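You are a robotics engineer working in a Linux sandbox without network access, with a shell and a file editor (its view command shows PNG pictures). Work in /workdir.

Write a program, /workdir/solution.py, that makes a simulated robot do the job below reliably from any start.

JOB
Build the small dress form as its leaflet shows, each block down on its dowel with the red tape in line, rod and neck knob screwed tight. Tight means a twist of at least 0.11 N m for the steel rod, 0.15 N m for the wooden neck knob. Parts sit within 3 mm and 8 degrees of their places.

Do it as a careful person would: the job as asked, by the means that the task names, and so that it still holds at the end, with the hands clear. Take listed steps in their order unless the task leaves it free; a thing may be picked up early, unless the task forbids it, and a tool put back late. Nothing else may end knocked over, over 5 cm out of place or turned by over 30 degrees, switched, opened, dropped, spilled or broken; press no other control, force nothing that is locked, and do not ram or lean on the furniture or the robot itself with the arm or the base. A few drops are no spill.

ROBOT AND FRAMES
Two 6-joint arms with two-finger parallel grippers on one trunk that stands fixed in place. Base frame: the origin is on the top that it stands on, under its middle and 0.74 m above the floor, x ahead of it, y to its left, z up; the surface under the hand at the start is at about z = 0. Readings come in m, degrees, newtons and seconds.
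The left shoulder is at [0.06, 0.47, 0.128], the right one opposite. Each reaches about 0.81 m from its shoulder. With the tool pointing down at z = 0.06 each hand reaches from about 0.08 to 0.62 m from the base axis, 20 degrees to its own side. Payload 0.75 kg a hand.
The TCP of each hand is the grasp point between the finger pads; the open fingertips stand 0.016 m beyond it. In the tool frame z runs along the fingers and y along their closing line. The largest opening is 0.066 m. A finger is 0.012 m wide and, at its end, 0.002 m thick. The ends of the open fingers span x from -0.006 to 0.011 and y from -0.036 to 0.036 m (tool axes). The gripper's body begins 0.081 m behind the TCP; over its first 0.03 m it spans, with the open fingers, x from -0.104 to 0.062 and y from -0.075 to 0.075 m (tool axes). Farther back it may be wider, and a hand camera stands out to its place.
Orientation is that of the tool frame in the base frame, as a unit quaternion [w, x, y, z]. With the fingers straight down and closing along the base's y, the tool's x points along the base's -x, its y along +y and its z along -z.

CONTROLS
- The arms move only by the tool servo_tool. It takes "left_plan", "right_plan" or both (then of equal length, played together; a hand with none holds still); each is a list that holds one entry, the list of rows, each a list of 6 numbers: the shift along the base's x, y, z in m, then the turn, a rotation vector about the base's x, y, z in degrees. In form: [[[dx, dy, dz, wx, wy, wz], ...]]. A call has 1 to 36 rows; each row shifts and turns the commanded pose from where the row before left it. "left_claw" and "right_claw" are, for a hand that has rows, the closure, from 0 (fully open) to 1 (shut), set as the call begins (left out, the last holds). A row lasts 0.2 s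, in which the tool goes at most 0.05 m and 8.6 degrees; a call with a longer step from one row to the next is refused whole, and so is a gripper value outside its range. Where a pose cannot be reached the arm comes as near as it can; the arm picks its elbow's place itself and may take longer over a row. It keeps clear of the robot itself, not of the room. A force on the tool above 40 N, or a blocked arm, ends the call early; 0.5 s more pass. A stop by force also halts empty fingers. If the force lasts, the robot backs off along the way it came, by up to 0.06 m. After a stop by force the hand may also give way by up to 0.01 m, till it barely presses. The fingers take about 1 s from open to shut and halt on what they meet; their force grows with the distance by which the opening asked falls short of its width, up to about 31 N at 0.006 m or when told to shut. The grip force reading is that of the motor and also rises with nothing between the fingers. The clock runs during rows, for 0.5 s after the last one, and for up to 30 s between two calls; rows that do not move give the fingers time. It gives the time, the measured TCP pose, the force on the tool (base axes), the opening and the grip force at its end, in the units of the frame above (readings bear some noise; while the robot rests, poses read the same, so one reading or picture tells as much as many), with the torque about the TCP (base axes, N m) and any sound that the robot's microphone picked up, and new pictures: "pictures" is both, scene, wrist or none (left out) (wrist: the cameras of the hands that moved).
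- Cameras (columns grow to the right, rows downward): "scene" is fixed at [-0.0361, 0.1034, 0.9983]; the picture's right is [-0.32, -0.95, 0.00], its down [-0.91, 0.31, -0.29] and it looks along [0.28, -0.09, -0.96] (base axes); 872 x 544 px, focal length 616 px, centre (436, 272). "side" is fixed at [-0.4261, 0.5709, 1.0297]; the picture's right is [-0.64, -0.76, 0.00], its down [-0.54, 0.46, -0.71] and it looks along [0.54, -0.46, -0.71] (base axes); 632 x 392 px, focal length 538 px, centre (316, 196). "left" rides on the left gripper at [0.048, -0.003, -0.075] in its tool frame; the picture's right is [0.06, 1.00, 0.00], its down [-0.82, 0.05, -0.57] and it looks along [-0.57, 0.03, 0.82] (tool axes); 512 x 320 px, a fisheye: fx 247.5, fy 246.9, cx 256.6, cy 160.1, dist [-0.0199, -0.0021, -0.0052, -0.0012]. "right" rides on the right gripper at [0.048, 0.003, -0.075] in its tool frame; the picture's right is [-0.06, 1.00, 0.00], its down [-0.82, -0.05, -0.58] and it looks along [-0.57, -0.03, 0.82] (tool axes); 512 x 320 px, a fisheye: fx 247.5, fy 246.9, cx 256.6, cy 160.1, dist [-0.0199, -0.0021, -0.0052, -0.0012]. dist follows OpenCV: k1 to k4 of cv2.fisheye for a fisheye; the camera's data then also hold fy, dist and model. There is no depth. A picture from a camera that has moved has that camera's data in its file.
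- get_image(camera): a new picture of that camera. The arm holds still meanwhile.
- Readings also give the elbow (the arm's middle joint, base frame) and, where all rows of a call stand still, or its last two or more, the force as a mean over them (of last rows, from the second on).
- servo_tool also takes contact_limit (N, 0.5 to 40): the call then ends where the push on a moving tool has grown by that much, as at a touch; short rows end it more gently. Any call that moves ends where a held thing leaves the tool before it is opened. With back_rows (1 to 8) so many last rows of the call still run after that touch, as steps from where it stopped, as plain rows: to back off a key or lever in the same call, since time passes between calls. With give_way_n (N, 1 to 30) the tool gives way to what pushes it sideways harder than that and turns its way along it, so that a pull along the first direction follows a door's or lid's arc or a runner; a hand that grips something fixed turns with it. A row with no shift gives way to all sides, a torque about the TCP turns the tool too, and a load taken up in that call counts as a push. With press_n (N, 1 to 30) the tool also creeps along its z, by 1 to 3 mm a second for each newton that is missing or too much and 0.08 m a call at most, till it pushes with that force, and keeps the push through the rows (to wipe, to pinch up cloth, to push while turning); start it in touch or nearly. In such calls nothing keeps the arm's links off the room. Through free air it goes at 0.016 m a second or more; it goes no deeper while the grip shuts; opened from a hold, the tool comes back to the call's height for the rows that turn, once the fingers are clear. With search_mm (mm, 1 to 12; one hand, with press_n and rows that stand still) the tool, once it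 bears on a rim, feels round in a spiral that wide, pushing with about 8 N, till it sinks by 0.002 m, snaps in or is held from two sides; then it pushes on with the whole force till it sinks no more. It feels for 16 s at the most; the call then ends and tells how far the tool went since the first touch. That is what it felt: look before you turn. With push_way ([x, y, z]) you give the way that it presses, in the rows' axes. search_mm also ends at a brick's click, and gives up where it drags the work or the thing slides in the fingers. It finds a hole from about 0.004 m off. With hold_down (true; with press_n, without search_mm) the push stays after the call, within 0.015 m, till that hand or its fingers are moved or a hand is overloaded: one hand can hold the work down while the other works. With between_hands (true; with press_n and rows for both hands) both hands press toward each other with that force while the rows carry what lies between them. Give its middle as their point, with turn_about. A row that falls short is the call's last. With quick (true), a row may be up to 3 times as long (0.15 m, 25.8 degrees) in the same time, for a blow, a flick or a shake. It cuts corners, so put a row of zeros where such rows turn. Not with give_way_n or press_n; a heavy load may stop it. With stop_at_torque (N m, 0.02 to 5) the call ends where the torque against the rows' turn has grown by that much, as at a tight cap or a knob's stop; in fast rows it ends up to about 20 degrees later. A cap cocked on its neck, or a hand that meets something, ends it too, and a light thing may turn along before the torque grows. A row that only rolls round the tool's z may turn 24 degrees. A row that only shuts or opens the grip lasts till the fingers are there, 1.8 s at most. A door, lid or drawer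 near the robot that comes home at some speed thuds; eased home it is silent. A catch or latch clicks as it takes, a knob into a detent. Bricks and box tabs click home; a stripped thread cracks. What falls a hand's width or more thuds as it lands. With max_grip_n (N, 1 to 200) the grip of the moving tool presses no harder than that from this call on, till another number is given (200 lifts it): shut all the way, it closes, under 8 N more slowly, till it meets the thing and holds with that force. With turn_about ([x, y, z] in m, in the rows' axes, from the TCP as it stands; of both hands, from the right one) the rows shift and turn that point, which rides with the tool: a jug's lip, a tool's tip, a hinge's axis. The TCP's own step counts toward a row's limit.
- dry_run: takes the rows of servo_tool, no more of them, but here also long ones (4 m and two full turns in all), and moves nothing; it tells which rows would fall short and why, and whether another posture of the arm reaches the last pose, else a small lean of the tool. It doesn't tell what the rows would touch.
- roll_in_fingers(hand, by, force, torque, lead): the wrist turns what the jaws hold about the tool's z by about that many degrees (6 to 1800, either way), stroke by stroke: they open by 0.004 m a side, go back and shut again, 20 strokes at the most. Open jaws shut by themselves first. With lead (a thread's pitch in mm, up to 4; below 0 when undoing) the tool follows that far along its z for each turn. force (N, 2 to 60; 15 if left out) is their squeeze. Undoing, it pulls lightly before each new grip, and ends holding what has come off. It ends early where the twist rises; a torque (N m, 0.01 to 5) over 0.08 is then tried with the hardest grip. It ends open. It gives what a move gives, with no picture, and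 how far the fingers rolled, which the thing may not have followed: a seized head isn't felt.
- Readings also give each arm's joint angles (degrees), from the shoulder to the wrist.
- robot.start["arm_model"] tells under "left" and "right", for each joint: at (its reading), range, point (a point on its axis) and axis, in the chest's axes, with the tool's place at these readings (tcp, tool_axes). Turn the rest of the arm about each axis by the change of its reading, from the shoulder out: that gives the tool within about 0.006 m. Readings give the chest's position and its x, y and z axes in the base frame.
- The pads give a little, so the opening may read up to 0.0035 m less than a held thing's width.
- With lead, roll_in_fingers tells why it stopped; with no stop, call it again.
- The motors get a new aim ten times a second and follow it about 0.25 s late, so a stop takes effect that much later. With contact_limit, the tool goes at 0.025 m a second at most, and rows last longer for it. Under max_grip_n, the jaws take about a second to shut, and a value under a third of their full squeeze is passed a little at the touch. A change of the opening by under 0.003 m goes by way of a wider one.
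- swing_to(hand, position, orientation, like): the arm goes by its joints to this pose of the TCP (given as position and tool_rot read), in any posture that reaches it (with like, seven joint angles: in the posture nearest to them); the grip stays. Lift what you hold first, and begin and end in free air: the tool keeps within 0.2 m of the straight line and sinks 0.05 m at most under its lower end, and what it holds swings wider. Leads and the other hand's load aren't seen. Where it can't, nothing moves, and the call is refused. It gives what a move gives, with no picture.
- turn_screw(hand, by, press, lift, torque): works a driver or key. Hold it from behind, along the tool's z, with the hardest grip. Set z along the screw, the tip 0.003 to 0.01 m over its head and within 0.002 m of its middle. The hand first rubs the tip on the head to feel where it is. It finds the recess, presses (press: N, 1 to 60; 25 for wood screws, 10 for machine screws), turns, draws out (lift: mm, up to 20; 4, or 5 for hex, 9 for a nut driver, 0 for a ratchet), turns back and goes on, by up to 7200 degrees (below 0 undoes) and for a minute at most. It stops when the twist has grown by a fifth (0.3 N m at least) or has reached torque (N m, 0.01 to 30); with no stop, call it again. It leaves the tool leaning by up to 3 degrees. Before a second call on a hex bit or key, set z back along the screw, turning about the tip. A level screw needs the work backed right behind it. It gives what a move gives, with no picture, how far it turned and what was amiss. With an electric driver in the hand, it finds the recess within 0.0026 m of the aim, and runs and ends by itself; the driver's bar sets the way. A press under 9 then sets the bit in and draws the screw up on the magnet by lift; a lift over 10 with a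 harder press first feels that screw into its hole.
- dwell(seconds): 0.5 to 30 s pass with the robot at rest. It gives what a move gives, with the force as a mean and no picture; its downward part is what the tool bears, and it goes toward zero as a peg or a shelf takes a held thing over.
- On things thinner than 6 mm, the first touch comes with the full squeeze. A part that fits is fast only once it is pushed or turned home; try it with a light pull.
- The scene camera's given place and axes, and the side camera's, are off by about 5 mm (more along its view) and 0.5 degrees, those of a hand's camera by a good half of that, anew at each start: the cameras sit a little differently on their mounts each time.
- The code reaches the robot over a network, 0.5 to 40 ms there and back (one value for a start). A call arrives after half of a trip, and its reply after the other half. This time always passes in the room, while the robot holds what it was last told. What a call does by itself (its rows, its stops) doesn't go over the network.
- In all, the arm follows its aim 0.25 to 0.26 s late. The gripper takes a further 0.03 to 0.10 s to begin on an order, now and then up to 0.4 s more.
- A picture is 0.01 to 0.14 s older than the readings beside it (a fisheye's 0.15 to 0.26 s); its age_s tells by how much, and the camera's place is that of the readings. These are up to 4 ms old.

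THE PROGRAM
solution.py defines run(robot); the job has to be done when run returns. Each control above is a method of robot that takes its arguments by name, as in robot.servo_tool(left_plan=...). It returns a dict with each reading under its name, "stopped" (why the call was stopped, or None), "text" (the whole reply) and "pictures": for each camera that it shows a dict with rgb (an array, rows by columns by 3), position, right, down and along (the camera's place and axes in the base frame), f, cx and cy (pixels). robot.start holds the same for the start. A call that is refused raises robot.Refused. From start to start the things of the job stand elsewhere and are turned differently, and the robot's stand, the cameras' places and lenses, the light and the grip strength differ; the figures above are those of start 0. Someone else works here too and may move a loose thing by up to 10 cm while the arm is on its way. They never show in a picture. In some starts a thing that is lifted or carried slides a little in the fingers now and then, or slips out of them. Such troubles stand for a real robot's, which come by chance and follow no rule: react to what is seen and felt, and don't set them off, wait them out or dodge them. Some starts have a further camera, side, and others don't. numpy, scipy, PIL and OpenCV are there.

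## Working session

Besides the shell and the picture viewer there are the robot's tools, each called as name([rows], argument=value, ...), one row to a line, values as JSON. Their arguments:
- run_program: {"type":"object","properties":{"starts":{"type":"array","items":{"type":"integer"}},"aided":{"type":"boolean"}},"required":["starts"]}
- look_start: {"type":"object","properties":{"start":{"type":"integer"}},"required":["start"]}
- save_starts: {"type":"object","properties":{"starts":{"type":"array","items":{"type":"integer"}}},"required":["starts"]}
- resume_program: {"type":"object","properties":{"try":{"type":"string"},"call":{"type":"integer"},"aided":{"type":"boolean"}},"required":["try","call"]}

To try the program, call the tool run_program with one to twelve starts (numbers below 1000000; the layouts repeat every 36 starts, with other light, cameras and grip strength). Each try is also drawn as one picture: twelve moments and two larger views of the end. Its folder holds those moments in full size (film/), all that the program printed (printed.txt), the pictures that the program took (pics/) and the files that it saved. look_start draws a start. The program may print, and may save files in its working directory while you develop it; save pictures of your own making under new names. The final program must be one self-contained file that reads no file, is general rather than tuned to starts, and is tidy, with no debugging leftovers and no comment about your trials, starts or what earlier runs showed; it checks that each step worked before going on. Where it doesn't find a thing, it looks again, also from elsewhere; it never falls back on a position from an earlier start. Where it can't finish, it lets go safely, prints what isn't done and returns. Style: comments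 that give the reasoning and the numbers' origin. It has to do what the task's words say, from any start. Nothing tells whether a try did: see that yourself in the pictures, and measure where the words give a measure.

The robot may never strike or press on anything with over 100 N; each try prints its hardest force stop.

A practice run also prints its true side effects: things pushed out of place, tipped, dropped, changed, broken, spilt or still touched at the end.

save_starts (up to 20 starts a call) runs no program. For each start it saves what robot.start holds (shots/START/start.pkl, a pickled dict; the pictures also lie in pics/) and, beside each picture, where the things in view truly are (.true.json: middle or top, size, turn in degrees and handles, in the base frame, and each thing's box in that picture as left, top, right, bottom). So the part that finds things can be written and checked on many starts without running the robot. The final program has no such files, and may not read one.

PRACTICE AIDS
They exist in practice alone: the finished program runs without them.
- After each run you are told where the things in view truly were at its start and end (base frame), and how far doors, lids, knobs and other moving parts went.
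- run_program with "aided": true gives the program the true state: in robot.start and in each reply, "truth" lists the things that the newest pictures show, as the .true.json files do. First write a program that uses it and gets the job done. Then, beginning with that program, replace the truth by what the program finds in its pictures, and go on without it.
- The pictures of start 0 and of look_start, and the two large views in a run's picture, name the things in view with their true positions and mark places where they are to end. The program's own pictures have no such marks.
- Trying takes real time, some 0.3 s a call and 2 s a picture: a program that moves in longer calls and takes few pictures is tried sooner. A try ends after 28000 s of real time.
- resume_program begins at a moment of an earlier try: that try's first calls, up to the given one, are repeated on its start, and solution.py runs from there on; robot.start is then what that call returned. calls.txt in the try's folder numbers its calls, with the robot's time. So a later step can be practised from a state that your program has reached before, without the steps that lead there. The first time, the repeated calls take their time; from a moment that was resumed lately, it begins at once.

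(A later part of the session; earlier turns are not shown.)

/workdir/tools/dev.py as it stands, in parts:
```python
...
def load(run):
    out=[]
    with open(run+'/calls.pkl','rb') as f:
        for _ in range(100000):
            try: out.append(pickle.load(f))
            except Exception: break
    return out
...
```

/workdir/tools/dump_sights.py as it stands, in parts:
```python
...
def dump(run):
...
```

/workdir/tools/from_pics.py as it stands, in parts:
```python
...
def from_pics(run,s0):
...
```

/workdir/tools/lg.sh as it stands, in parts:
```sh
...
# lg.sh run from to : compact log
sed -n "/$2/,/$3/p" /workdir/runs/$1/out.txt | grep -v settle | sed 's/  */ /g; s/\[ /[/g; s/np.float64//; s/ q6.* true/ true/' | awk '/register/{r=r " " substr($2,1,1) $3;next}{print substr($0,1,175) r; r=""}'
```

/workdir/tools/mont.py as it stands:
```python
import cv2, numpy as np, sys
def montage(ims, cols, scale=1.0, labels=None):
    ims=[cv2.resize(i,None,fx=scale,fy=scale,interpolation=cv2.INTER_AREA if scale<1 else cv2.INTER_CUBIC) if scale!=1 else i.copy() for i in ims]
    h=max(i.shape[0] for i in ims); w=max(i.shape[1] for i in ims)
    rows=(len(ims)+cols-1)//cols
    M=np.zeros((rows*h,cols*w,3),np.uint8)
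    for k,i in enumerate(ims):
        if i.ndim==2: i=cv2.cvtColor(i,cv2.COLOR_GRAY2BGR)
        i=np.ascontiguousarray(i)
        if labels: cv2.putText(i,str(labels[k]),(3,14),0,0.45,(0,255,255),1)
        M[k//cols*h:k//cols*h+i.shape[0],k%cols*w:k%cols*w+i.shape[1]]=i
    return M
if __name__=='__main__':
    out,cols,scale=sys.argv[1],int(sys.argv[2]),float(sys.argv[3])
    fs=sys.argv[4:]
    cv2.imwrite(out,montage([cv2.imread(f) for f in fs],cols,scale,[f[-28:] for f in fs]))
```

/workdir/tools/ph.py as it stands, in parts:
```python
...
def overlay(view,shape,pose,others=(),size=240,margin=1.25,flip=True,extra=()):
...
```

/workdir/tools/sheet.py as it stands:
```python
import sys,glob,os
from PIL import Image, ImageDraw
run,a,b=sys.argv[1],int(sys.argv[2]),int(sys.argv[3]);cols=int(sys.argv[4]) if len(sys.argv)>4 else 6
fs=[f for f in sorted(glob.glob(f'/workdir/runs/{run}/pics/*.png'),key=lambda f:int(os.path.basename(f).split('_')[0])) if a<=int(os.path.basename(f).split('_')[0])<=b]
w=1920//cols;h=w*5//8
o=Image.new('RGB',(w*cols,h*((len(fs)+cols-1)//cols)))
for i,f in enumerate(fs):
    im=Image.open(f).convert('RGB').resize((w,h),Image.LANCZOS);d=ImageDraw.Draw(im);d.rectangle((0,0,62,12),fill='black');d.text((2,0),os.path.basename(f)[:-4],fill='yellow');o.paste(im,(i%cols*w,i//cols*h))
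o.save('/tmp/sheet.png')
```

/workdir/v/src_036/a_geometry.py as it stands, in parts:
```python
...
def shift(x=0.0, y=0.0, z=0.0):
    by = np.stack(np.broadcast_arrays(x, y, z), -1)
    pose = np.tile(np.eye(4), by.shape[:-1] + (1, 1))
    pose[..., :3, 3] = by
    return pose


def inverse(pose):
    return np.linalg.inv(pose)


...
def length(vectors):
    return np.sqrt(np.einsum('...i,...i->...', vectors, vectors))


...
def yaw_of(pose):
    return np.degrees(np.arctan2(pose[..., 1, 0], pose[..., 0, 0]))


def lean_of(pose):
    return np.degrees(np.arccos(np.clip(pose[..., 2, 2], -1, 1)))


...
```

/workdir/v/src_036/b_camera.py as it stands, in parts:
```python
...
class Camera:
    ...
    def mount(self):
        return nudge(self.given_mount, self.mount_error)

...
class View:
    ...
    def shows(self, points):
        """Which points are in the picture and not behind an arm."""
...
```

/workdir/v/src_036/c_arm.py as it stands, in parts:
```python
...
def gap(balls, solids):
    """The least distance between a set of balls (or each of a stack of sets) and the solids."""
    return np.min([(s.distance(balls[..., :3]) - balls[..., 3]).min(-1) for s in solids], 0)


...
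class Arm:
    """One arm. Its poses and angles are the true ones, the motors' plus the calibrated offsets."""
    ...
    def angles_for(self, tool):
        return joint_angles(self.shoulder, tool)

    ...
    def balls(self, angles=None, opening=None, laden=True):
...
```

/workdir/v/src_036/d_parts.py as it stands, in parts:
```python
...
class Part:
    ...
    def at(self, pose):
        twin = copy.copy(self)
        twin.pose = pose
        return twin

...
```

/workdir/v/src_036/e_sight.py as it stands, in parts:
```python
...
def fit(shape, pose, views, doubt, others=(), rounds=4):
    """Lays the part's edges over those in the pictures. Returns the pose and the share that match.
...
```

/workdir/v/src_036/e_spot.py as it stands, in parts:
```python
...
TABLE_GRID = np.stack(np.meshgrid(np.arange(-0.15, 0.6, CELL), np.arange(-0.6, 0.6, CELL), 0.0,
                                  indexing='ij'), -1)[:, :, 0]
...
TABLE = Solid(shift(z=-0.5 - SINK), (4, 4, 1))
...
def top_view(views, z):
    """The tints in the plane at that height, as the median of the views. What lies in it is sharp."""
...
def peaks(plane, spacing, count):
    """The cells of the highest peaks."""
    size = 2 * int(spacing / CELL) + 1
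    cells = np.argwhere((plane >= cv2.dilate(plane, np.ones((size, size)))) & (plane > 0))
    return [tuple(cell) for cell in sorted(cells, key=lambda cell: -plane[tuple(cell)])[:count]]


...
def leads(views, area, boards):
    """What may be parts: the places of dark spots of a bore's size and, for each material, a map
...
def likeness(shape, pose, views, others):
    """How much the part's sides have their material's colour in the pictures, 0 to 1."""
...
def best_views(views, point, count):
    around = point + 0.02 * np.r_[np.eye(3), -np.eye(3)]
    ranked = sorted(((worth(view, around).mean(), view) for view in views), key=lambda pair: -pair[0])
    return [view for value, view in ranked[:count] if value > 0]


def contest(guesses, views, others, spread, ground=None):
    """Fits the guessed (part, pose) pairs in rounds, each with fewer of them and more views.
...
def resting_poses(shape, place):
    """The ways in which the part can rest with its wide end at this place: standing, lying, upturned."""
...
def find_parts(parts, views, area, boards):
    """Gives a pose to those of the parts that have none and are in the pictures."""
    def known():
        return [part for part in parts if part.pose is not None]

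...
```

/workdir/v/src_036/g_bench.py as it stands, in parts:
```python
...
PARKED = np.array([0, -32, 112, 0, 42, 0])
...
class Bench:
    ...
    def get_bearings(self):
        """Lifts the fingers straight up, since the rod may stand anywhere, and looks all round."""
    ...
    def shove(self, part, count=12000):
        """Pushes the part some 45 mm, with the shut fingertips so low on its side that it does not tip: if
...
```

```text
truly, at the end (base frame, m): dress form foot middle [0.197, -0.065, 0.017], turned 18.0 degrees; turned wooden riser middle [0.197, -0.064, 0.063], turned -173.0 degrees; hip block middle [0.196, -0.065, 0.102], turned 63.0 degrees; high hip block middle [0.196, -0.064, 0.137], turned 63.0 degrees; waist block middle [0.197, -0.065, 0.17], turned 63.0 degrees; bust block middle [0.2, -0.066, 0.21], turned 63.0 degrees; shoulder block middle [0.198, -0.065, 0.248], turned 62.0 degrees; neck piece middle [0.197, -0.064, 0.276], turned 0.0 degrees; steel rod middle [0.197, -0.065, 0.159], turned -108.0 degrees; wooden neck knob middle [0.197, -0.065, 0.299], turned 13.0 degrees; folded brown shorts middle [0.432, 0.331, 0.627], turned -91.0 degrees; folded blue t-shirt middle [0.455, -0.316, 0.63], turned -91.0 degrees; folded teal shorts middle [0.435, 0.328, 0.643], turned -89.0 degrees; folded yellow t-shirt middle [0.445, -0.32, 0.651], turned -89.0 degrees; green t-shirt middle [0.483, 0.354, 0.029], its own corners (two of the hem, then the upper outer ends) [[0.503, 0.402, 0.002], [0.497, 0.336, 0.001], [0.503, 0.268, 0.001], [0.445, 0.419, 0.001]], the middle of its top edge [0.468, 0.299, 0.022], 20% lying open; orange t-shirt middle [0.493, -0.344, 0.029], its own corners (two of the hem, then the upper outer ends) [[0.473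, -0.392, 0.002], [0.479, -0.326, 0.001], [0.473, -0.258, 0.001], [0.531, -0.409, 0.001]], the middle of its top edge [0.508, -0.289, 0.022], 20% lying open
The rod is tightened with 0.25 N m.
shoulder block, attempt 1: the shoulder block is not where it was expected
The neck knob is tightened with 0.27 N m.
The dress form is built.

start 2040: the program ran to its end; ended at 1389 s after 814 calls; force stops 0; side effects: none; picture: runs/036_start2040/film.png
truly, at the start (base frame, m): dress form foot middle [0.235, 0.011, 0.017], turned -180.0 degrees; turned wooden riser middle [0.307, -0.17, 0.028], turned -46.0 degrees; hip block middle [0.326, 0.195, 0.035], turned -84.0 degrees; high hip block middle [0.218, 0.405, 0.027], turned -57.0 degrees; waist block middle [0.154, 0.244, 0.034], turned 121.0 degrees; bust block middle [0.322, 0.417, 0.027], turned 89.0 degrees; shoulder block middle [0.239, 0.193, 0.031], turned -87.0 degrees; neck piece middle [0.118, -0.264, 0.009], turned -156.0 degrees; steel rod middle [0.32, -0.273, 0.149], turned 85.0 degrees; wooden neck knob middle [0.064, -0.074, 0.015], turned 74.0 degrees; dress form leaflet middle [0.48, -0.022, 0.133], turned -89.0 degrees; green t-shirt middle [0.482, 0.354, 0.029], its own corners (two of the hem, then the upper outer ends) [[0.502, 0.402, 0.002], [0.497, 0.336, 0.001], [0.503, 0.268, 0.001], [0.445, 0.419, 0.001]], the middle of its top edge [0.468, 0.299, 0.022], 20% lying open; block board middle [0.24, 0.255, 0.006], turned -90.0 degrees; stem board middle [0.255, -0.217, 0.012], turned -95.0 degrees; orange t-shirt middle [0.493, -0.343, 0.029], its own corners (two of the hem, then the upper outer ends) [[0.474, -0.391, 0.002], [0.479, -0.326, 0.001], [0.473,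 -0.258, 0.001], [0.531, -0.409, 0.001]], the middle of its top edge [0.508, -0.289, 0.022], 20% lying open; purple shorts middle [0.314, 0.634, 0.022], its own corners (two of the hem, then the upper outer ends) [[0.291, 0.578, 0.002], [0.297, 0.687, 0.001], [0.32, 0.681, 0.015], [0.342, 0.674, 0.001]], the middle of its top edge [0.299, 0.72, 0.024], 29% lying open
truly, at the end (base frame, m): dress form foot middle [0.193, -0.053, 0.017], turned -179.0 degrees; turned wooden riser middle [0.193, -0.052, 0.063], turned 61.0 degrees; hip block middle [0.194, -0.053, 0.102], turned -131.0 degrees; high hip block middle [0.194, -0.053, 0.137], turned -131.0 degrees; waist block middle [0.193, -0.053, 0.17], turned -131.0 degrees; bust block middle [0.19, -0.05, 0.21], turned -132.0 degrees; shoulder block middle [0.191, -0.052, 0.248], turned -132.0 degrees; neck piece middle [0.193, -0.052, 0.276], turned -3.0 degrees; steel rod middle [0.193, -0.053, 0.159], turned 31.0 degrees; wooden neck knob middle [0.193, -0.053, 0.299], turned -160.0 degrees; folded blue t-shirt middle [0.455, -0.315, 0.63], turned -91.0 degrees; folded yellow t-shirt middle [0.445, -0.32, 0.651], turned -89.0 degrees; green t-shirt middle [0.482, 0.354, 0.029], its own corners (two of the hem, then the upper outer ends) [[0.502, 0.402, 0.002], [0.497, 0.336, 0.001], [0.503, 0.268, 0.001], [0.445, 0.419, 0.001]], the middle of its top edge [0.468, 0.299, 0.022], 20% lying open; orange t-shirt middle [0.493, -0.343, 0.029], its own corners (two of the hem, then the upper outer ends) [[0.474, -0.391, 0.002], [0.479, -0.326, 0.001], [0.473, -0.258, 0.001], [0.531, -0.409, 0.001]], the middle of its top edge [0.508, -0.289, 0.022], 20% lying open; purple shorts middle [0.314, 0.634, 0.022], its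 own corners (two of the hem, then the upper outer ends) [[0.291, 0.578, 0.002], [0.297, 0.687, 0.001], [0.32, 0.681, 0.015], [0.342, 0.674, 0.001]], the middle of its top edge [0.299, 0.72, 0.024], 29% lying open; block board middle [0.24, 0.255, 0.006], turned -90.0 degrees
The rod is tightened with 0.27 N m.
The neck knob is tightened with 0.24 N m.
The dress form is built.

start 2041: the program ran to its end; ended at 1880 s after 1064 calls; force stops 2, the hardest at 46 N; side effects: none; picture: runs/036_start2041/film.png
truly, at the start (base frame, m): dress form foot middle [0.215, -0.064, 0.017], turned 64.0 degrees; turned wooden riser middle [0.103, -0.227, 0.016], turned -12.0 degrees; hip block middle [0.328, 0.194, 0.035], turned -87.0 degrees; high hip block middle [0.141, 0.264, 0.032], turned -14.0 degrees; waist block middle [0.104, 0.169, 0.03], turned 160.0 degrees; bust block middle [0.329, 0.352, 0.033], turned -87.0 degrees; shoulder block middle [0.23, 0.102, 0.031], turned 153.0 degrees; neck piece middle [0.344, -0.118, 0.009], turned -59.0 degrees; steel rod middle [0.322, -0.315, 0.149], turned 88.0 degrees; wooden neck knob middle [0.201, -0.411, 0.015], turned -32.0 degrees; dress form leaflet middle [0.478, -0.029, 0.133], turned -90.0 degrees; block board middle [0.24, 0.205, 0.006], turned -90.0 degrees; stem board middle [0.254, -0.262, 0.012], turned -92.0 degrees; green t-shirt middle [0.483, 0.304, 0.029], its own corners (two of the hem, then the upper outer ends) [[0.502, 0.352, 0.002], [0.497, 0.286, 0.001], [0.503, 0.218, 0.001], [0.445, 0.369, 0.001]], the middle of its top edge [0.468, 0.249, 0.022], 20% lying open; orange t-shirt middle [0.494, -0.393, 0.029], its own corners (two of the hem, then the upper outer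 ends) [[0.474, -0.441, 0.002], [0.479, -0.376, 0.001], [0.473, -0.308, 0.001], [0.531, -0.459, 0.001]], the middle of its top edge [0.508, -0.339, 0.022], 20% lying open
truly, at the end (base frame, m): dress form foot middle [0.208, -0.079, 0.017], turned 70.0 degrees; turned wooden riser middle [0.208, -0.079, 0.063], turned 3.0 degrees; hip block middle [0.206, -0.078, 0.102], turned 56.0 degrees; high hip block middle [0.207, -0.078, 0.137], turned 55.0 degrees; waist block middle [0.208, -0.078, 0.17], turned 55.0 degrees; bust block middle [0.211, -0.081, 0.21], turned 55.0 degrees; shoulder block middle [0.208, -0.08, 0.248], turned 56.0 degrees; neck piece middle [0.207, -0.078, 0.276], turned -169.0 degrees; steel rod middle [0.208, -0.079, 0.159], turned -78.0 degrees; wooden neck knob middle [0.208, -0.079, 0.299], turned 136.0 degrees; orange t-shirt middle [0.494, -0.393, 0.029], its own corners (two of the hem, then the upper outer ends) [[0.474, -0.441, 0.002], [0.479, -0.376, 0.001], [0.473, -0.308, 0.001], [0.531, -0.459, 0.001]], the middle of its top edge [0.508, -0.339, 0.022], 20% lying open; purple shorts middle [0.314, 0.584, 0.022], its own corners (two of the hem, then the upper outer ends) [[0.291, 0.528, 0.002], [0.297, 0.637, 0.001], [0.32, 0.631, 0.015], [0.342, 0.624, 0.001]], the middle of its top edge [0.299, 0.67, 0.024], 29% lying open; green t-shirt middle [0.483, 0.304, 0.029], its own corners (two of the hem, then the upper outer ends) [[0.502, 0.352, 0.002], [0.497, 0.286, 0.001], [0.503, 0.218, 0.001], [0.445, 0.369, 0.001]], the middle of its top edge [0.468, 0.249, 0.022], 20% lying open; stem board middle [0.255, -0.261, 0.012], turned -92.0 degrees
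The rod is tightened with 0.25 N m.
riser, attempt 1: the riser has slid too far in the fingers
bust block, attempt 1: the fingers are 0 mm apart instead of 55 mm
neck knob, attempt 1: the right arm stopped: stopped in row 8 (right hand): the force on the tool passed its limit at 41 N (the readings are from after the stop); the commanded pose is now the measured one
neck knob, attempt 2: the right arm stopped: stopped in row 11 (right hand): the force on the tool passed its limit at 46 N (the readings are from after the stop); the commanded pose is now the measured one
neck knob, attempt 3: the neck knob is not where it was expected
The neck knob is tightened with 0.25 N m.
The dress form is built.

start 2042: the program ran to its end; ended at 1586 s after 957 calls; force stops 0; side effects: none; picture: runs/036_start2042/film.png
truly, at the start (base frame, m): dress form foot middle [0.229, 0.047, 0.017], turned -87.0 degrees; turned wooden riser middle [0.269, -0.097, 0.017], turned 152.0 degrees; hip block middle [0.376, 0.195, 0.035], turned -84.0 degrees; high hip block middle [0.2, 0.325, 0.032], turned -167.0 degrees; waist block middle [0.372, -0.085, 0.022], turned -159.0 degrees; bust block middle [0.115, 0.205, 0.027], turned -69.0 degrees; shoulder block middle [0.355, 0.312, 0.031], turned -134.0 degrees; neck piece middle [0.379, -0.018, 0.009], turned 84.0 degrees; steel rod middle [0.36, -0.265, 0.149], turned 90.0 degrees; wooden neck knob middle [0.37, 0.047, 0.015], turned 84.0 degrees; block board middle [0.29, 0.255, 0.006], turned -90.0 degrees; stem board middle [0.29, -0.215, 0.012], turned -90.0 degrees; dress form leaflet middle [0.525, 0.005, 0.133], turned -90.0 degrees; green t-shirt middle [0.532, 0.354, 0.029], its own corners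 (two of the hem, then the upper outer ends) [[0.552, 0.402, 0.002], [0.547, 0.336, 0.001], [0.553, 0.268, 0.001], [0.495, 0.419, 0.001]], the middle of its top edge [0.518, 0.299, 0.022], 20% lying open; orange t-shirt middle [0.543, -0.343, 0.029], its own corners (two of the hem, then the upper outer ends) [[0.524, -0.391, 0.002], [0.529, -0.326, 0.001], [0.523, -0.258, 0.001], [0.581, -0.409, 0.001]], the middle of its top edge [0.558, -0.289, 0.022], 20% lying open; thread stand base middle [0.425, 0.005, 0.638], turned -90.0 degrees
truly, at the end (base frame, m): dress form foot middle [0.184, -0.068, 0.017], turned -91.0 degrees; turned wooden riser middle [0.184, -0.068, 0.063], turned 164.0 degrees; hip block middle [0.185, -0.069, 0.102], turned -139.0 degrees; high hip block middle [0.185, -0.069, 0.137], turned -140.0 degrees; waist block middle [0.184, -0.068, 0.17], turned -141.0 degrees; bust block middle [0.183, -0.065, 0.21], turned -141.0 degrees; shoulder block middle [0.184, -0.067, 0.248], turned -140.0 degrees; neck piece middle [0.184, -0.068, 0.276], turned 124.0 degrees; steel rod middle [0.184, -0.068, 0.159], turned -35.0 degrees; wooden neck knob middle [0.184, -0.068, 0.299], turned 127.0 degrees; folded brown shorts middle [0.482, 0.331, 0.627], turned -91.0 degrees; folded teal shorts middle [0.485, 0.329, 0.643], turned -89.0 degrees; folded blue t-shirt middle [0.505, -0.315, 0.63], turned -91.0 degrees; folded yellow t-shirt middle [0.495, -0.319, 0.651], turned -89.0 degrees; orange t-shirt middle [0.543, -0.343, 0.029], its own corners (two of the hem, then the upper outer ends) [[0.524, -0.391, 0.002], [0.529, -0.326, 0.001], [0.523, -0.258, 0.001], [0.581, -0.409, 0.001]], the middle of its top edge [0.558, -0.289, 0.022], 20% lying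 open; green t-shirt middle [0.532, 0.354, 0.029], its own corners (two of the hem, then the upper outer ends) [[0.552, 0.402, 0.002], [0.547, 0.336, 0.001], [0.553, 0.268, 0.001], [0.495, 0.419, 0.001]], the middle of its top edge [0.518, 0.299, 0.022], 20% lying open
The rod is tightened with 0.37 N m.
bust block, attempt 1: the left arm stopped: stopped in row 14 (left hand): the held thing left the tool; the commanded pose is now the measured one
The neck knob is tightened with 0.25 N m.
The dress form is built.

start 2043: the program ran to its end; ended at 1424 s after 824 calls; force stops 0; side effects: none; picture: runs/036_start2043/film.png
truly, at the start (base frame, m): dress form foot middle [0.36, -0.028, 0.017], turned -46.0 degrees; turned wooden riser middle [0.284, 0.102, 0.016], turned -90.0 degrees; hip block middle [0.426, 0.195, 0.035], turned -84.0 degrees; high hip block middle [0.27, 0.347, 0.032], turned 43.0 degrees; waist block middle [0.33, 0.233, 0.034], turned -34.0 degrees; bust block middle [0.382, 0.406, 0.027], turned 48.0 degrees; shoulder block middle [0.157, 0.193, 0.019], turned -173.0 degrees; neck piece middle [0.179, -0.156, 0.009], turned -173.0 degrees; steel rod middle [0.399, -0.267, 0.149], turned 91.0 degrees; wooden neck knob middle [0.331, -0.218, 0.027], turned -137.0 degrees; block board middle [0.34, 0.255, 0.006], turned -90.0 degrees; stem board middle [0.329, -0.218, 0.012], turned -89.0 degrees; dress form leaflet middle [0.575, 0.005, 0.133], turned -90.0 degrees; green t-shirt middle [0.583, 0.354, 0.029], its own corners (two of the hem, then the upper outer ends) [[0.603, 0.402, 0.002], [0.597, 0.336, 0.001], [0.603, 0.268, 0.001], [0.545, 0.419, 0.001]], the middle of its top edge [0.568, 0.299,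 0.022], 20% lying open; thread stand base middle [0.475, 0.005, 0.638], turned -90.0 degrees
truly, at the end (base frame, m): dress form foot middle [0.187, -0.07, 0.017], turned -60.0 degrees; turned wooden riser middle [0.187, -0.07, 0.063], turned -77.0 degrees; hip block middle [0.189, -0.071, 0.102], turned -129.0 degrees; high hip block middle [0.188, -0.072, 0.137], turned -130.0 degrees; waist block middle [0.187, -0.07, 0.17], turned -130.0 degrees; bust block middle [0.185, -0.068, 0.21], turned -131.0 degrees; shoulder block middle [0.186, -0.07, 0.248], turned -130.0 degrees; neck piece middle [0.187, -0.07, 0.276], turned -173.0 degrees; steel rod middle [0.187, -0.07, 0.159], turned 10.0 degrees; wooden neck knob middle [0.187, -0.07, 0.299], turned 8.0 degrees; folded blue t-shirt middle [0.555, -0.316, 0.63], turned -91.0 degrees; folded yellow t-shirt middle [0.545, -0.32, 0.651], turned -89.0 degrees; purple shorts middle [0.415, 0.634, 0.022], its own corners (two of the hem, then the upper outer ends) [[0.392, 0.578, 0.002], [0.397, 0.687, 0.001], [0.42, 0.681, 0.015], [0.442, 0.673, 0.001]], the middle of its top edge [0.399, 0.72, 0.024], 29% lying open; green t-shirt middle [0.583, 0.354, 0.029], its own corners (two of the hem, then the upper outer ends) [[0.603, 0.402, 0.002], [0.597, 0.336, 0.001], [0.603, 0.268, 0.001], [0.545, 0.419, 0.001]], the middle of its top edge [0.568, 0.299, 0.022], 20% lying open; orange t-shirt middle [0.593, -0.344, 0.029], its own corners (two of the hem, then the upper outer ends) [[0.573, -0.392, 0.002], [0.579, -0.326, 0.001], [0.573, -0.258, 0.001], [0.631, -0.409, 0.001]], the middle of its top edge [0.608, -0.289, 0.022], 20% lying open; block board middle [0.34, 0.255, 0.006], turned -90.0 degrees
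The rod is tightened with 0.21 N m.
waist block, attempt 1: the left arm stopped: stopped in row 7 (left hand): the held thing left the tool; the commanded pose is now the measured one
The neck knob is tightened with 0.23 N m.
The dress form is built.

start 2048: the program ran to its end; ended at 1627 s after 977 calls; force stops 0; side effects: none; picture: runs/036_start2048/film.png
truly, at the start (base frame, m): dress form foot middle [0.231, -0.027, 0.017], turned -75.0 degrees; turned wooden riser middle [0.159, -0.29, 0.016], turned -112.0 degrees; hip block middle [0.376, 0.195, 0.035], turned -84.0 degrees; high hip block middle [0.235, 0.33, 0.032], turned -31.0 degrees; waist block middle [0.202, 0.225, 0.034], turned 110.0 degrees; bust block middle [0.373, 0.317, 0.039], turned -94.0 degrees; shoulder block middle [0.289, 0.193, 0.031], turned -87.0 degrees; neck piece middle [0.287, -0.215, 0.021], turned -60.0 degrees; steel rod middle [0.352, -0.269, 0.149], turned 89.0 degrees; wooden neck knob middle [0.353, 0.038, 0.015], turned 35.0 degrees; block board middle [0.29, 0.255, 0.006], turned -90.0 degrees; stem board middle [0.282, -0.218, 0.012], turned -91.0 degrees; green t-shirt middle [0.532, 0.354, 0.029], its own corners (two of the hem, then the upper outer ends) [[0.552, 0.402, 0.002], [0.547, 0.336, 0.001], [0.553, 0.268, 0.001], [0.495, 0.419, 0.001]], the middle of its top edge [0.518, 0.299, 0.022], 20% lying open; dress form leaflet middle [0.531, 0.01, 0.133], turned -89.0 degrees; thread stand base middle [0.425, 0.005, 0.638], turned -90.0 degrees; orange t-shirt middle [0.543, -0.343, 0.029], its own corners (two of the hem, then the upper outer ends) [[0.524, -0.391, 0.002], [0.529, -0.326, 0.001], [0.523, -0.258, 0.001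], [0.581, -0.409, 0.001]], the middle of its top edge [0.558, -0.289, 0.022], 20% lying open
truly, at the end (base frame, m): dress form foot middle [0.183, -0.062, 0.017], turned -77.0 degrees; turned wooden riser middle [0.183, -0.062, 0.063], turned -144.0 degrees; hip block middle [0.184, -0.063, 0.102], turned -119.0 degrees; high hip block middle [0.184, -0.062, 0.137], turned -120.0 degrees; waist block middle [0.183, -0.062, 0.17], turned -120.0 degrees; bust block middle [0.18, -0.06, 0.21], turned -119.0 degrees; shoulder block middle [0.182, -0.061, 0.248], turned -120.0 degrees; neck piece middle [0.183, -0.061, 0.276], turned -32.0 degrees; steel rod middle [0.183, -0.062, 0.159], turned 3.0 degrees; wooden neck knob middle [0.183, -0.062, 0.299], turned -72.0 degrees; folded blue t-shirt middle [0.505, -0.315, 0.63], turned -91.0 degrees; folded yellow t-shirt middle [0.495, -0.319, 0.651], turned -89.0 degrees; green t-shirt middle [0.532, 0.354, 0.029], its own corners (two of the hem, then the upper outer ends) [[0.552, 0.402, 0.002], [0.547, 0.336, 0.001], [0.553, 0.268, 0.001], [0.495, 0.419, 0.001]], the middle of its top edge [0.518, 0.299, 0.022], 20% lying open; orange t-shirt middle [0.543, -0.343, 0.029], its own corners (two of the hem, then the upper outer ends) [[0.524, -0.391, 0.002], [0.529, -0.326, 0.001], [0.523, -0.258, 0.001], [0.581, -0.409, 0.001]], the middle of its top edge [0.558, -0.289, 0.022], 20% lying open; purple shorts middle [0.364, 0.634, 0.022], its own corners (two of the hem, then the upper outer ends) [[0.341, 0.578, 0.002], [0.347, 0.687, 0.001], [0.37, 0.681, 0.015], [0.392, 0.674, 0.001]], the middle of its top edge [0.349, 0.72, 0.024], 29% lying open; block board middle [0.29, 0.255, 0.006], turned -90.0 degrees
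The rod is tightened with 0.23 N m.
riser, attempt 1: the right arm stopped: stopped in row 3 (right hand): the held thing left the tool; the commanded pose is now the measured one
hip block, attempt 1: the fingers are 45 mm apart instead of 56 mm
The neck knob is tightened with 0.25 N m.
The dress form is built.
```

```bash
cd /workdir; ls runs/036_start2038/pics | grep png | tail -42 | tr '\n' ' '; echo; ls runs/036_start2041/pics | grep png | sort -n | tail -75 | tr '\n' ' '
```

```text
472_scene.png 475_left.png 478_left.png 481_left.png 494_right.png 495_scene.png 498_left.png 501_left.png 509_right.png 510_scene.png 518_right.png 519_scene.png 522_left.png 525_left.png 536_right.png 537_scene.png 540_left.png 543_left.png 552_left.png 553_scene.png 565_scene.png 568_right.png 571_right.png 575_left.png 578_left.png 581_left.png 587_right.png 590_right.png 593_scene.png 598_scene.png 603_scene.png 608_scene.png 613_scene.png 618_scene.png 623_scene.png 628_scene.png 633_scene.png 638_scene.png 643_scene.png 648_scene.png 653_scene.png 658_scene.png 
739_scene.png 742_right.png 745_right.png 754_left.png 755_scene.png 763_left.png 764_scene.png 767_right.png 770_right.png 782_left.png 783_scene.png 786_right.png 789_right.png 798_right.png 799_scene.png 807_right.png 814_right.png 815_scene.png 819_right.png 820_scene.png 829_right.png 830_scene.png 833_left.png 836_left.png 844_right.png 845_scene.png 848_left.png 851_left.png 858_right.png 861_right.png 873_scene.png 876_right.png 879_right.png 888_scene.png 891_right.png 894_right.png 899_right.png 900_scene.png 906_scene.png 909_right.png 912_right.png 916_left.png 919_left.png 923_right.png 926_right.png 929_right.png 933_scene.png 936_right.png 939_right.png 943_right.png 944_scene.png 952_right.png 953_scene.png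 956_left.png 959_left.png 964_right.png 965_scene.png 968_left.png 971_left.png 985_right.png 988_right.png 996_right.png 999_right.png 1007_right.png 1010_right.png 1017_right.png 1020_right.png 1028_right.png 1031_right.png 1040_right.png 1043_right.png 1054_right.png 1055_scene.png 1105_right.png 1108_right.png 
```

```bash
cd /workdir; sed -i 's/w=1920\/\/cols/w=1600\/\/cols/' tools/sheet.py; python3 tools/sheet.py 036_start2038 552 581 4; cp /tmp/sheet.png /tmp/s1.png; python3 tools/sheet.py 036_start2041 851 906 4; sed -n '815,870p' runs/036_start2041/calls.txt | tr '\n' ';'
```

```text
815 1410.0 s servo_tool;816 1411.1 s dwell;817 1411.1 s get_image;818 1428.8 s servo_tool;819 1433.8 s servo_tool;820 1436.5 s servo_tool;821 1438.6 s servo_tool;822 1440.6 s servo_tool;823 1442.2 s dwell;824 1443.7 s servo_tool;825 1447.7 s servo_tool;826 1450.0 s servo_tool;827 1451.0 s dwell;828 1451.1 s get_image;829 1456.8 s servo_tool;830 1457.8 s dwell;831 1457.8 s get_image;832 1462.2 s servo_tool;833 1463.3 s dwell;834 1463.3 s get_image;835 1483.8 s servo_tool;836 1487.2 s servo_tool;837 1490.2 s servo_tool;838 1491.7 s dwell;839 1493.2 s servo_tool;840 1497.2 s servo_tool;841 1499.7 s servo_tool;842 1500.8 s dwell;843 1500.8 s get_image;844 1506.1 s servo_tool;845 1507.2 s dwell;846 1507.2 s get_image;847 1513.2 s servo_tool;848 1514.2 s dwell;849 1514.2 s get_image;850 1522.5 s servo_tool;851 1530.3 s servo_tool;852 1531.7 s servo_tool;853 1532.7 s dwell;854 1532.7 s get_image;855 1532.8 s get_image;856 1534.4 s dwell;857 1535.9 s servo_tool;858 1540.3 s servo_tool;859 1542.0 s servo_tool;860 1543.0 s dwell;861 1543.1 s get_image;862 1547.5 s servo_tool;863 1548.5 s dwell;864 1548.6 s get_image;865 1553.2 s servo_tool;866 1554.2 s dwell;867 1554.2 s get_image;868 1559.5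 s servo_tool;869 1564.1 s servo_tool;870 1565.1 s dwell;
```

View /tmp/s1.png

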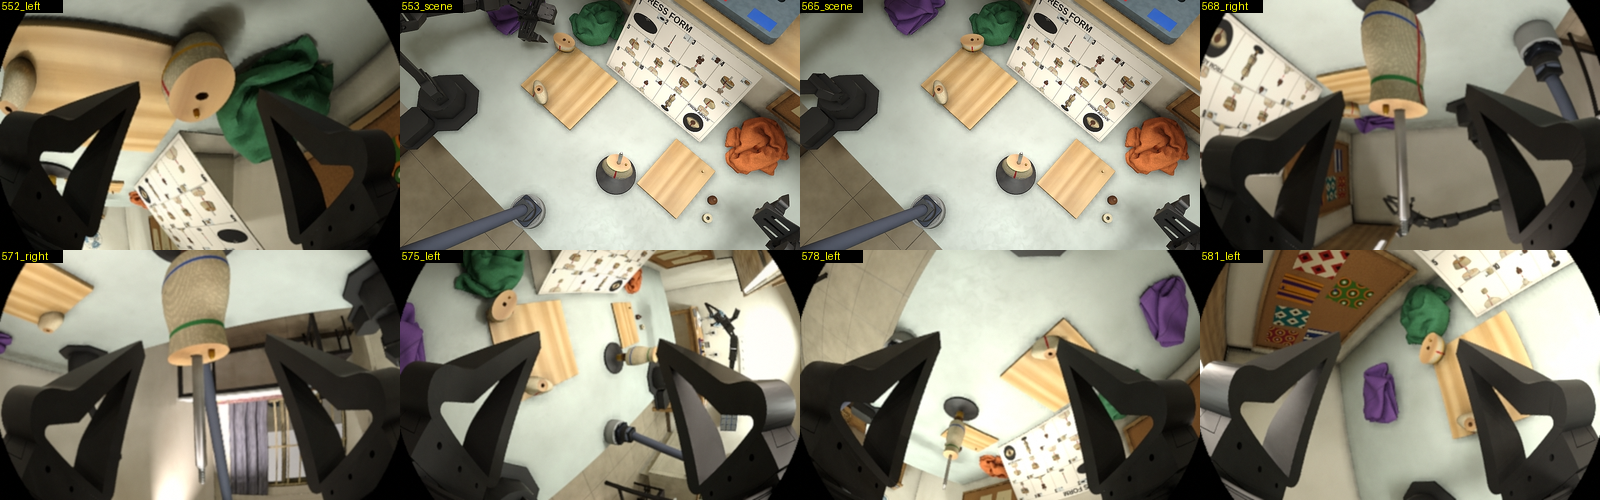

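View /tmp/sheet.png

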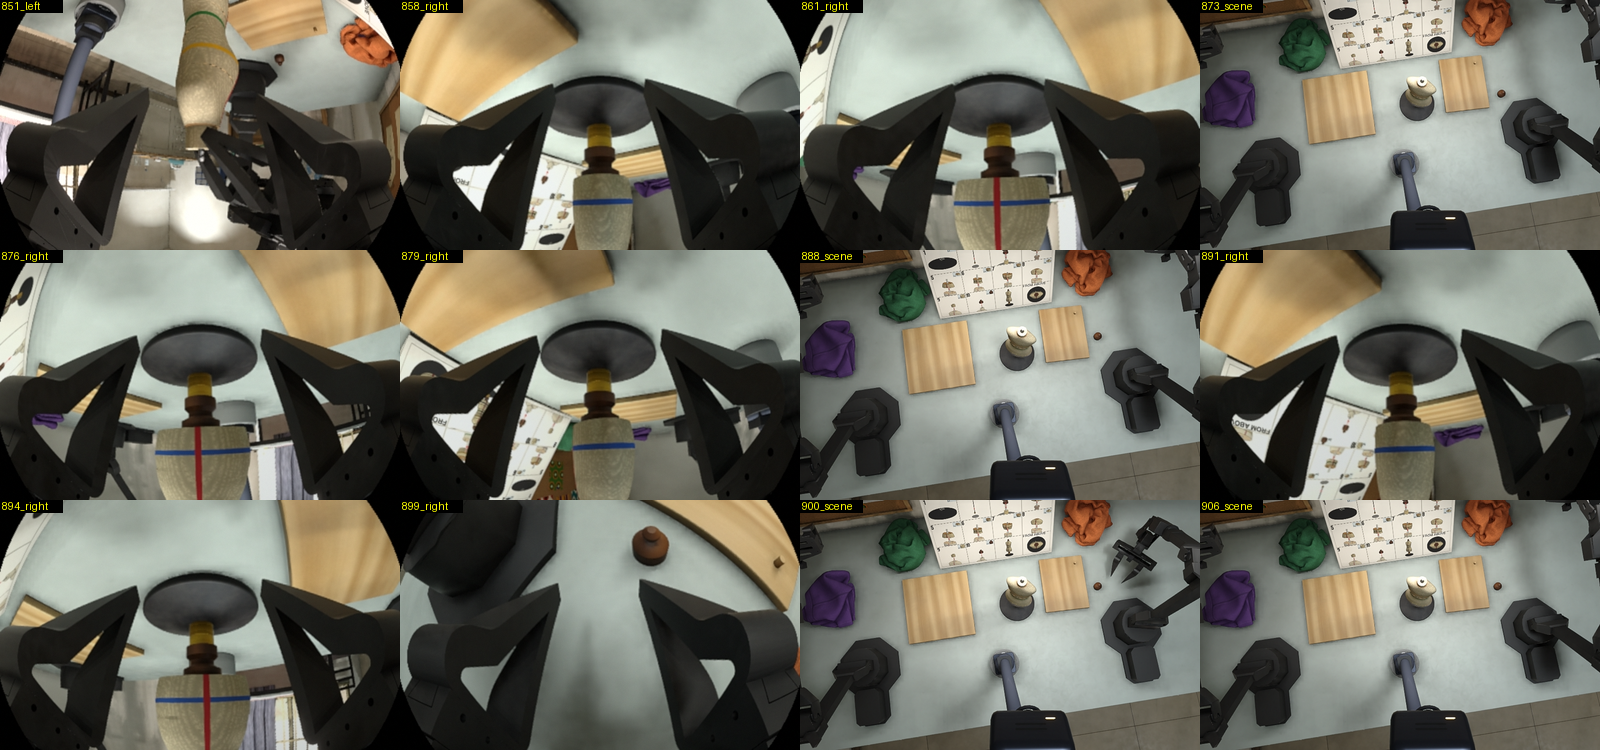

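```bash
cd /workdir; cat > tools/mock_pics.py <<'EOF'
"""A mock robot in the world that a plain run's first tour shows."""
import sys; sys.path.insert(0,'/workdir/tools')
from from_pics import *
import ph
def world(run,s):
    f=f'/tmp/{run}.world'
    B,V=from_pics(run,pickle.load(open(f'/workdir/shots/{s}/start.pkl','rb')))
    if os.path.exists(f):
        P,B.boards,B.fixtures,B.area=pickle.load(open(f,'rb'))
        for p,q in zip(B.parts,P): p.pose=q
    else:
        tr=Arm.travel;Arm.travel=lambda *a:0;B.park=lambda a:0;B.tour=lambda **k:V[:25];ph.calibrate=lambda v:B.points
        B.get_bearings();Arm.travel=tr;del B.park,B.tour
        pickle.dump(([p.pose for p in B.parts],B.boards,B.fixtures,B.area),open(f,'wb'))
    return B,V
def mocked(B,foot,upto):
    import t_plan
    S=t_plan.Sim(t_plan.RB);S.__dict__.update(vars(B));S.log='';S.foot.pose=shift(*foot,0)
    for p in S.parts[1:upto]: S.mount(p)
    for a in S.arms: a.motors=PARKED*1.;a.offsets=0*a.offsets
    S.cur=S.parts[upto];return S
EOF
cat > /tmp/c.py <<'EOF'
import sys; sys.path.insert(0,'/workdir/tools')
from mock_pics import *
B,V=world('036_start2038',2038);p=B.parts[6];q0=p.pose
print([(inverse(s.into)[:3,3]*1e3).round() for s in B.fixtures[10:] if hasattr(s,'into')],p.middle*1e3)
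p.pose=None;find_parts(B.parts,[v for v in V if 575<=v.n<=593],B.area&(length(TABLE_GRID-(.48,.32,0))<.15),B.boards);q1=p.pose;print(p.middle*1e3,yaw_of(q1),lean_of(q1))
pl=top_view(V[:25],.012);rgb=np.exp(pl@np.linalg.inv(np.float32([[1, 0, 1 / 3], [-1, -1, 1 / 3], [0, 1, 1 / 3]])))*190
im=cv2.resize(np.uint8(rgb.clip(0,255))[::-1,::-1,::-1],None,fx=3,fy=3)
for s in B.fixtures[17:]:
    b=inverse(s.into)[:3,3];cv2.circle(im,(int((0.6-b[1])*1000),int((0.6-b[0])*1000)),90,(255,0,255),1)
cv2.imwrite('/tmp/o.png',im[:330])
pickle.dump((q0,q1),open('/tmp/q2038.pkl','wb'))
EOF
cat > /tmp/d.py <<'EOF'
import sys; sys.path.insert(0,'/workdir/tools')
from mock_pics import *
B,V=world('036_start2041',2041);p=B.parts[9];print([a.offsets for a in B.arms]);print(p.middle*1e3,lean_of(p.pose),[(inverse(s.into)[:3,3]*1e3).round() for s in B.boards])
for n in(845,873,888,900,933):
    U=[v for v in V if v.n==n];r=max((fit(p.shape,shift(x,y)@p.pose,U,[.005,.005,0,0,0,0]) for x in np.arange(-.04,.041,.013) for y in np.arange(-.04,.041,.013)),key=lambda r:r[1]);print(n,r[0][:3,3]*1e3,round(r[1],2))
S=mocked(B,(.208,-.079),9);q=p.pose
l=Arm.line
def line(a,t,**k):
    q=a.angles_for(t);b=a.balls(q);print('   ',(t@shift(z=.016))[:3,3]*1e3,q.round(),[round(float(gap(b,[s]))*1e3) for s in [TABLE]+S.boards+S.fixtures[5:8]+S.fixtures[15:16]]);l(a,t,**k)
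Arm.line=line
for k in range(3):
    p.pose=q;S.shove(p)
EOF
```

```text
(no output)
```

save_starts(starts=[2038,2041])

```text
shots/2038: start.pkl, pics/000_scene.true.json, pics/000_right.true.json, pics/000_left.true.json, pics/000_side.true.json
shots/2041: start.pkl, pics/000_scene.true.json, pics/000_right.true.json, pics/000_left.true.json, pics/000_side.true.json
```

```bash
cd /workdir; python3 /tmp/c.py > /tmp/1.txt 2>&1 & python3 /tmp/d.py 2>&1 | grep -v refit; wait; grep -v refit /tmp/1.txt
```

```text
[array([-1.2,  0.7, -0.5,  3. , -1.3,  3.6]), array([-0.4, -0.1,  0. ,  0.4, -0.8,  2.7])]
[ 203.1 -416.9    3.8] 131.53516279711994 [array([243., 207.,  -2.]), array([ 258., -261.,   -2.])]
845 [ 203.8 -406.3   13.4] 0.54
873 [ 199.4 -384.8   13.4] 0.55
888 [ 228.8 -377.1   13.4] 0.53
900 [ 229.  -377.    13.4] 0.54
933 [ 229.  -377.    13.4] 0.54
  shove neck knob right [ 203.1 -416.9    6.8] [0.2 1.  0. ] -4.5 145.0
    [ 198.2 -444.5    8.3] [ 18.   4. 139.  -5.  72. -74.] [8, 396, 59, 27, 67, 63, 14]
    [ 203.4 -414.9    8.3] [ 23.   6. 135.  -2.  73. -70.] [8, 368, 44, 39, 79, 62, 26]
    [ 208.6 -385.4    8.3] [ 28.   9. 132.   1.  75. -67.] [8, 340, 35, 56, 96, 61, 42]
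    [ 206.  -400.1   58.3] [ 26.  -0. 131.  -0.  85. -69.] [58, 370, 75, 63, 88, 63, 29]
  shove neck knob right [ 203.1 -416.9    6.8] [0.2 1.  0. ] -4.5 152.0
    [ 198.2 -444.5    7.9] [  1.  -2. 143.   7.  67. -99.] [7, 448, 97, 26, 66, 63, 13]
    [ 203.4 -414.9    7.9] [  8.  -1. 141.  10.  67. -95.] [7, 420, 72, 38, 78, 63, 20]
    [ 208.6 -385.4    7.9] [ 14.   1. 139.  13.  67. -90.] [7, 392, 43, 55, 95, 63, 30]
    [ 206.  -400.1   57.9] [ 11.  -8. 137.  11.  78. -90.] [57, 423, 75, 60, 87, 61, 28]
  shove neck knob right [ 203.1 -416.9    6.8] [0.3 0.9 0. ] -5.1 141.0
    [ 193.6 -442.9    7.9] [   3.    6.  138.    5.   74. -105.] [6, 441, 75, 23, 63, 62, 11]
    [ 203.9 -414.7    7.9] [   9.    8.  135.    9.   75. -101.] [6, 414, 54, 40, 80, 61, 27]
    [ 214.1 -386.5    7.9] [ 14.  10. 132.  12.  75. -98.] [6, 388, 39, 60, 100, 61, 47]
    [ 209.  -400.6   57.9] [ 11.   1. 131.  10.  86. -97.] [56, 417, 75, 63, 90, 63, 32]
[array([621.,   0., -50.]), array([935.,   0.,   0.]), array([645.,   0., 680.]), array([480., 597.,   0.]), array([597., 309.,   0.]), array([ 597., -381.,    0.])] [487.1 325.1  32.5]
[505.8 303.9  33.9] -45.74373858946068 0.8464100452631613
```

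View /tmp/o.png

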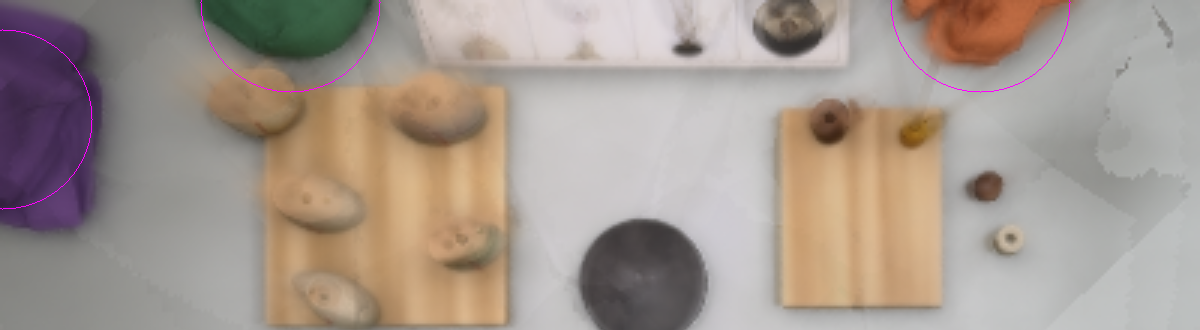

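```bash
cd /workdir; cat > /tmp/e.py <<'EOF'
import sys; sys.path.insert(0,'/workdir/tools')
from mock_pics import *
B,V=world('036_start2041',2041);p=B.parts[9];V=V[:25];bad=p.pose;p.pose=None
bores,blobs=leads(V,B.area&(TABLE_GRID[...,0]>.01),B.boards)
for c in peaks(blobs['walnut'],.02,6):
    pl=TABLE_GRID[c];U=best_views(V,pl,9)
    print(pl*1e3,[(round(s,2),lean_of(q).round(),(p.at(q).middle*1e3).round()) for s,_,q in contest([(p,q) for q in resting_poses(p.shape,pl)],U,B.known(),.005,B.boards+[TABLE])] if length(pl-(.2,-.41,0))<.04 else '')
U=best_views(V,np.array([.204,-.409,.01]),9);good,s=fit(p.shape,shift(.204,-.409,0),U,[.003]*3+[0]*3);print(s,good[:3,3]*1e3,likeness(p.shape,good,U,[]),fit(p.shape,bad,U,[.001]*3+[1]*3)[1],likeness(p.shape,bad,U,[]))
cv2.imwrite('/tmp/o.png',np.vstack([np.hstack([overlay(v,p.shape,q,size=150,margin=1.8) for v in U]) for q in(good,bad)]))
C=load('/workdir/runs/032_start165');print([(n,round(float(length(np.array(r['left_contact_force']))))) for n,(c,k,r) in enumerate(C) if 548<n<660 and c=='servo_tool' and r['left_grip_width']<.003])
EOF
python3 /tmp/e.py | sed 's/np.float64//g; s/array//g'
```

```text
[ 108. -225.    0.] 
[ 204. -411.    0.] [((0.58), (132.0), ([ 203., -417.,    4.])), ((0.59), (131.0), ([ 203., -417.,    4.])), ((0.56), (11.0), ([ 205., -411.,   17.]))]
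[342. 387.   0.] 
[ 99. 183.   0.] 
[312. 207.   0.] 
[324. 159.   0.] 
0.6088149061664436 [ 203.7 -411.3    1.6] 0.8853459873032833 0.6424725082864379 0.8330181752835524
[(549, 2), (550, 1), (551, 1), (552, 2), (553, 3), (554, 1), (555, 3), (576, 1), (577, 0), (578, 0), (579, 2), (580, 5), (581, 4), (582, 1), (604, 1), (605, 1), (606, 4), (607, 2), (608, 2), (609, 2)]
```

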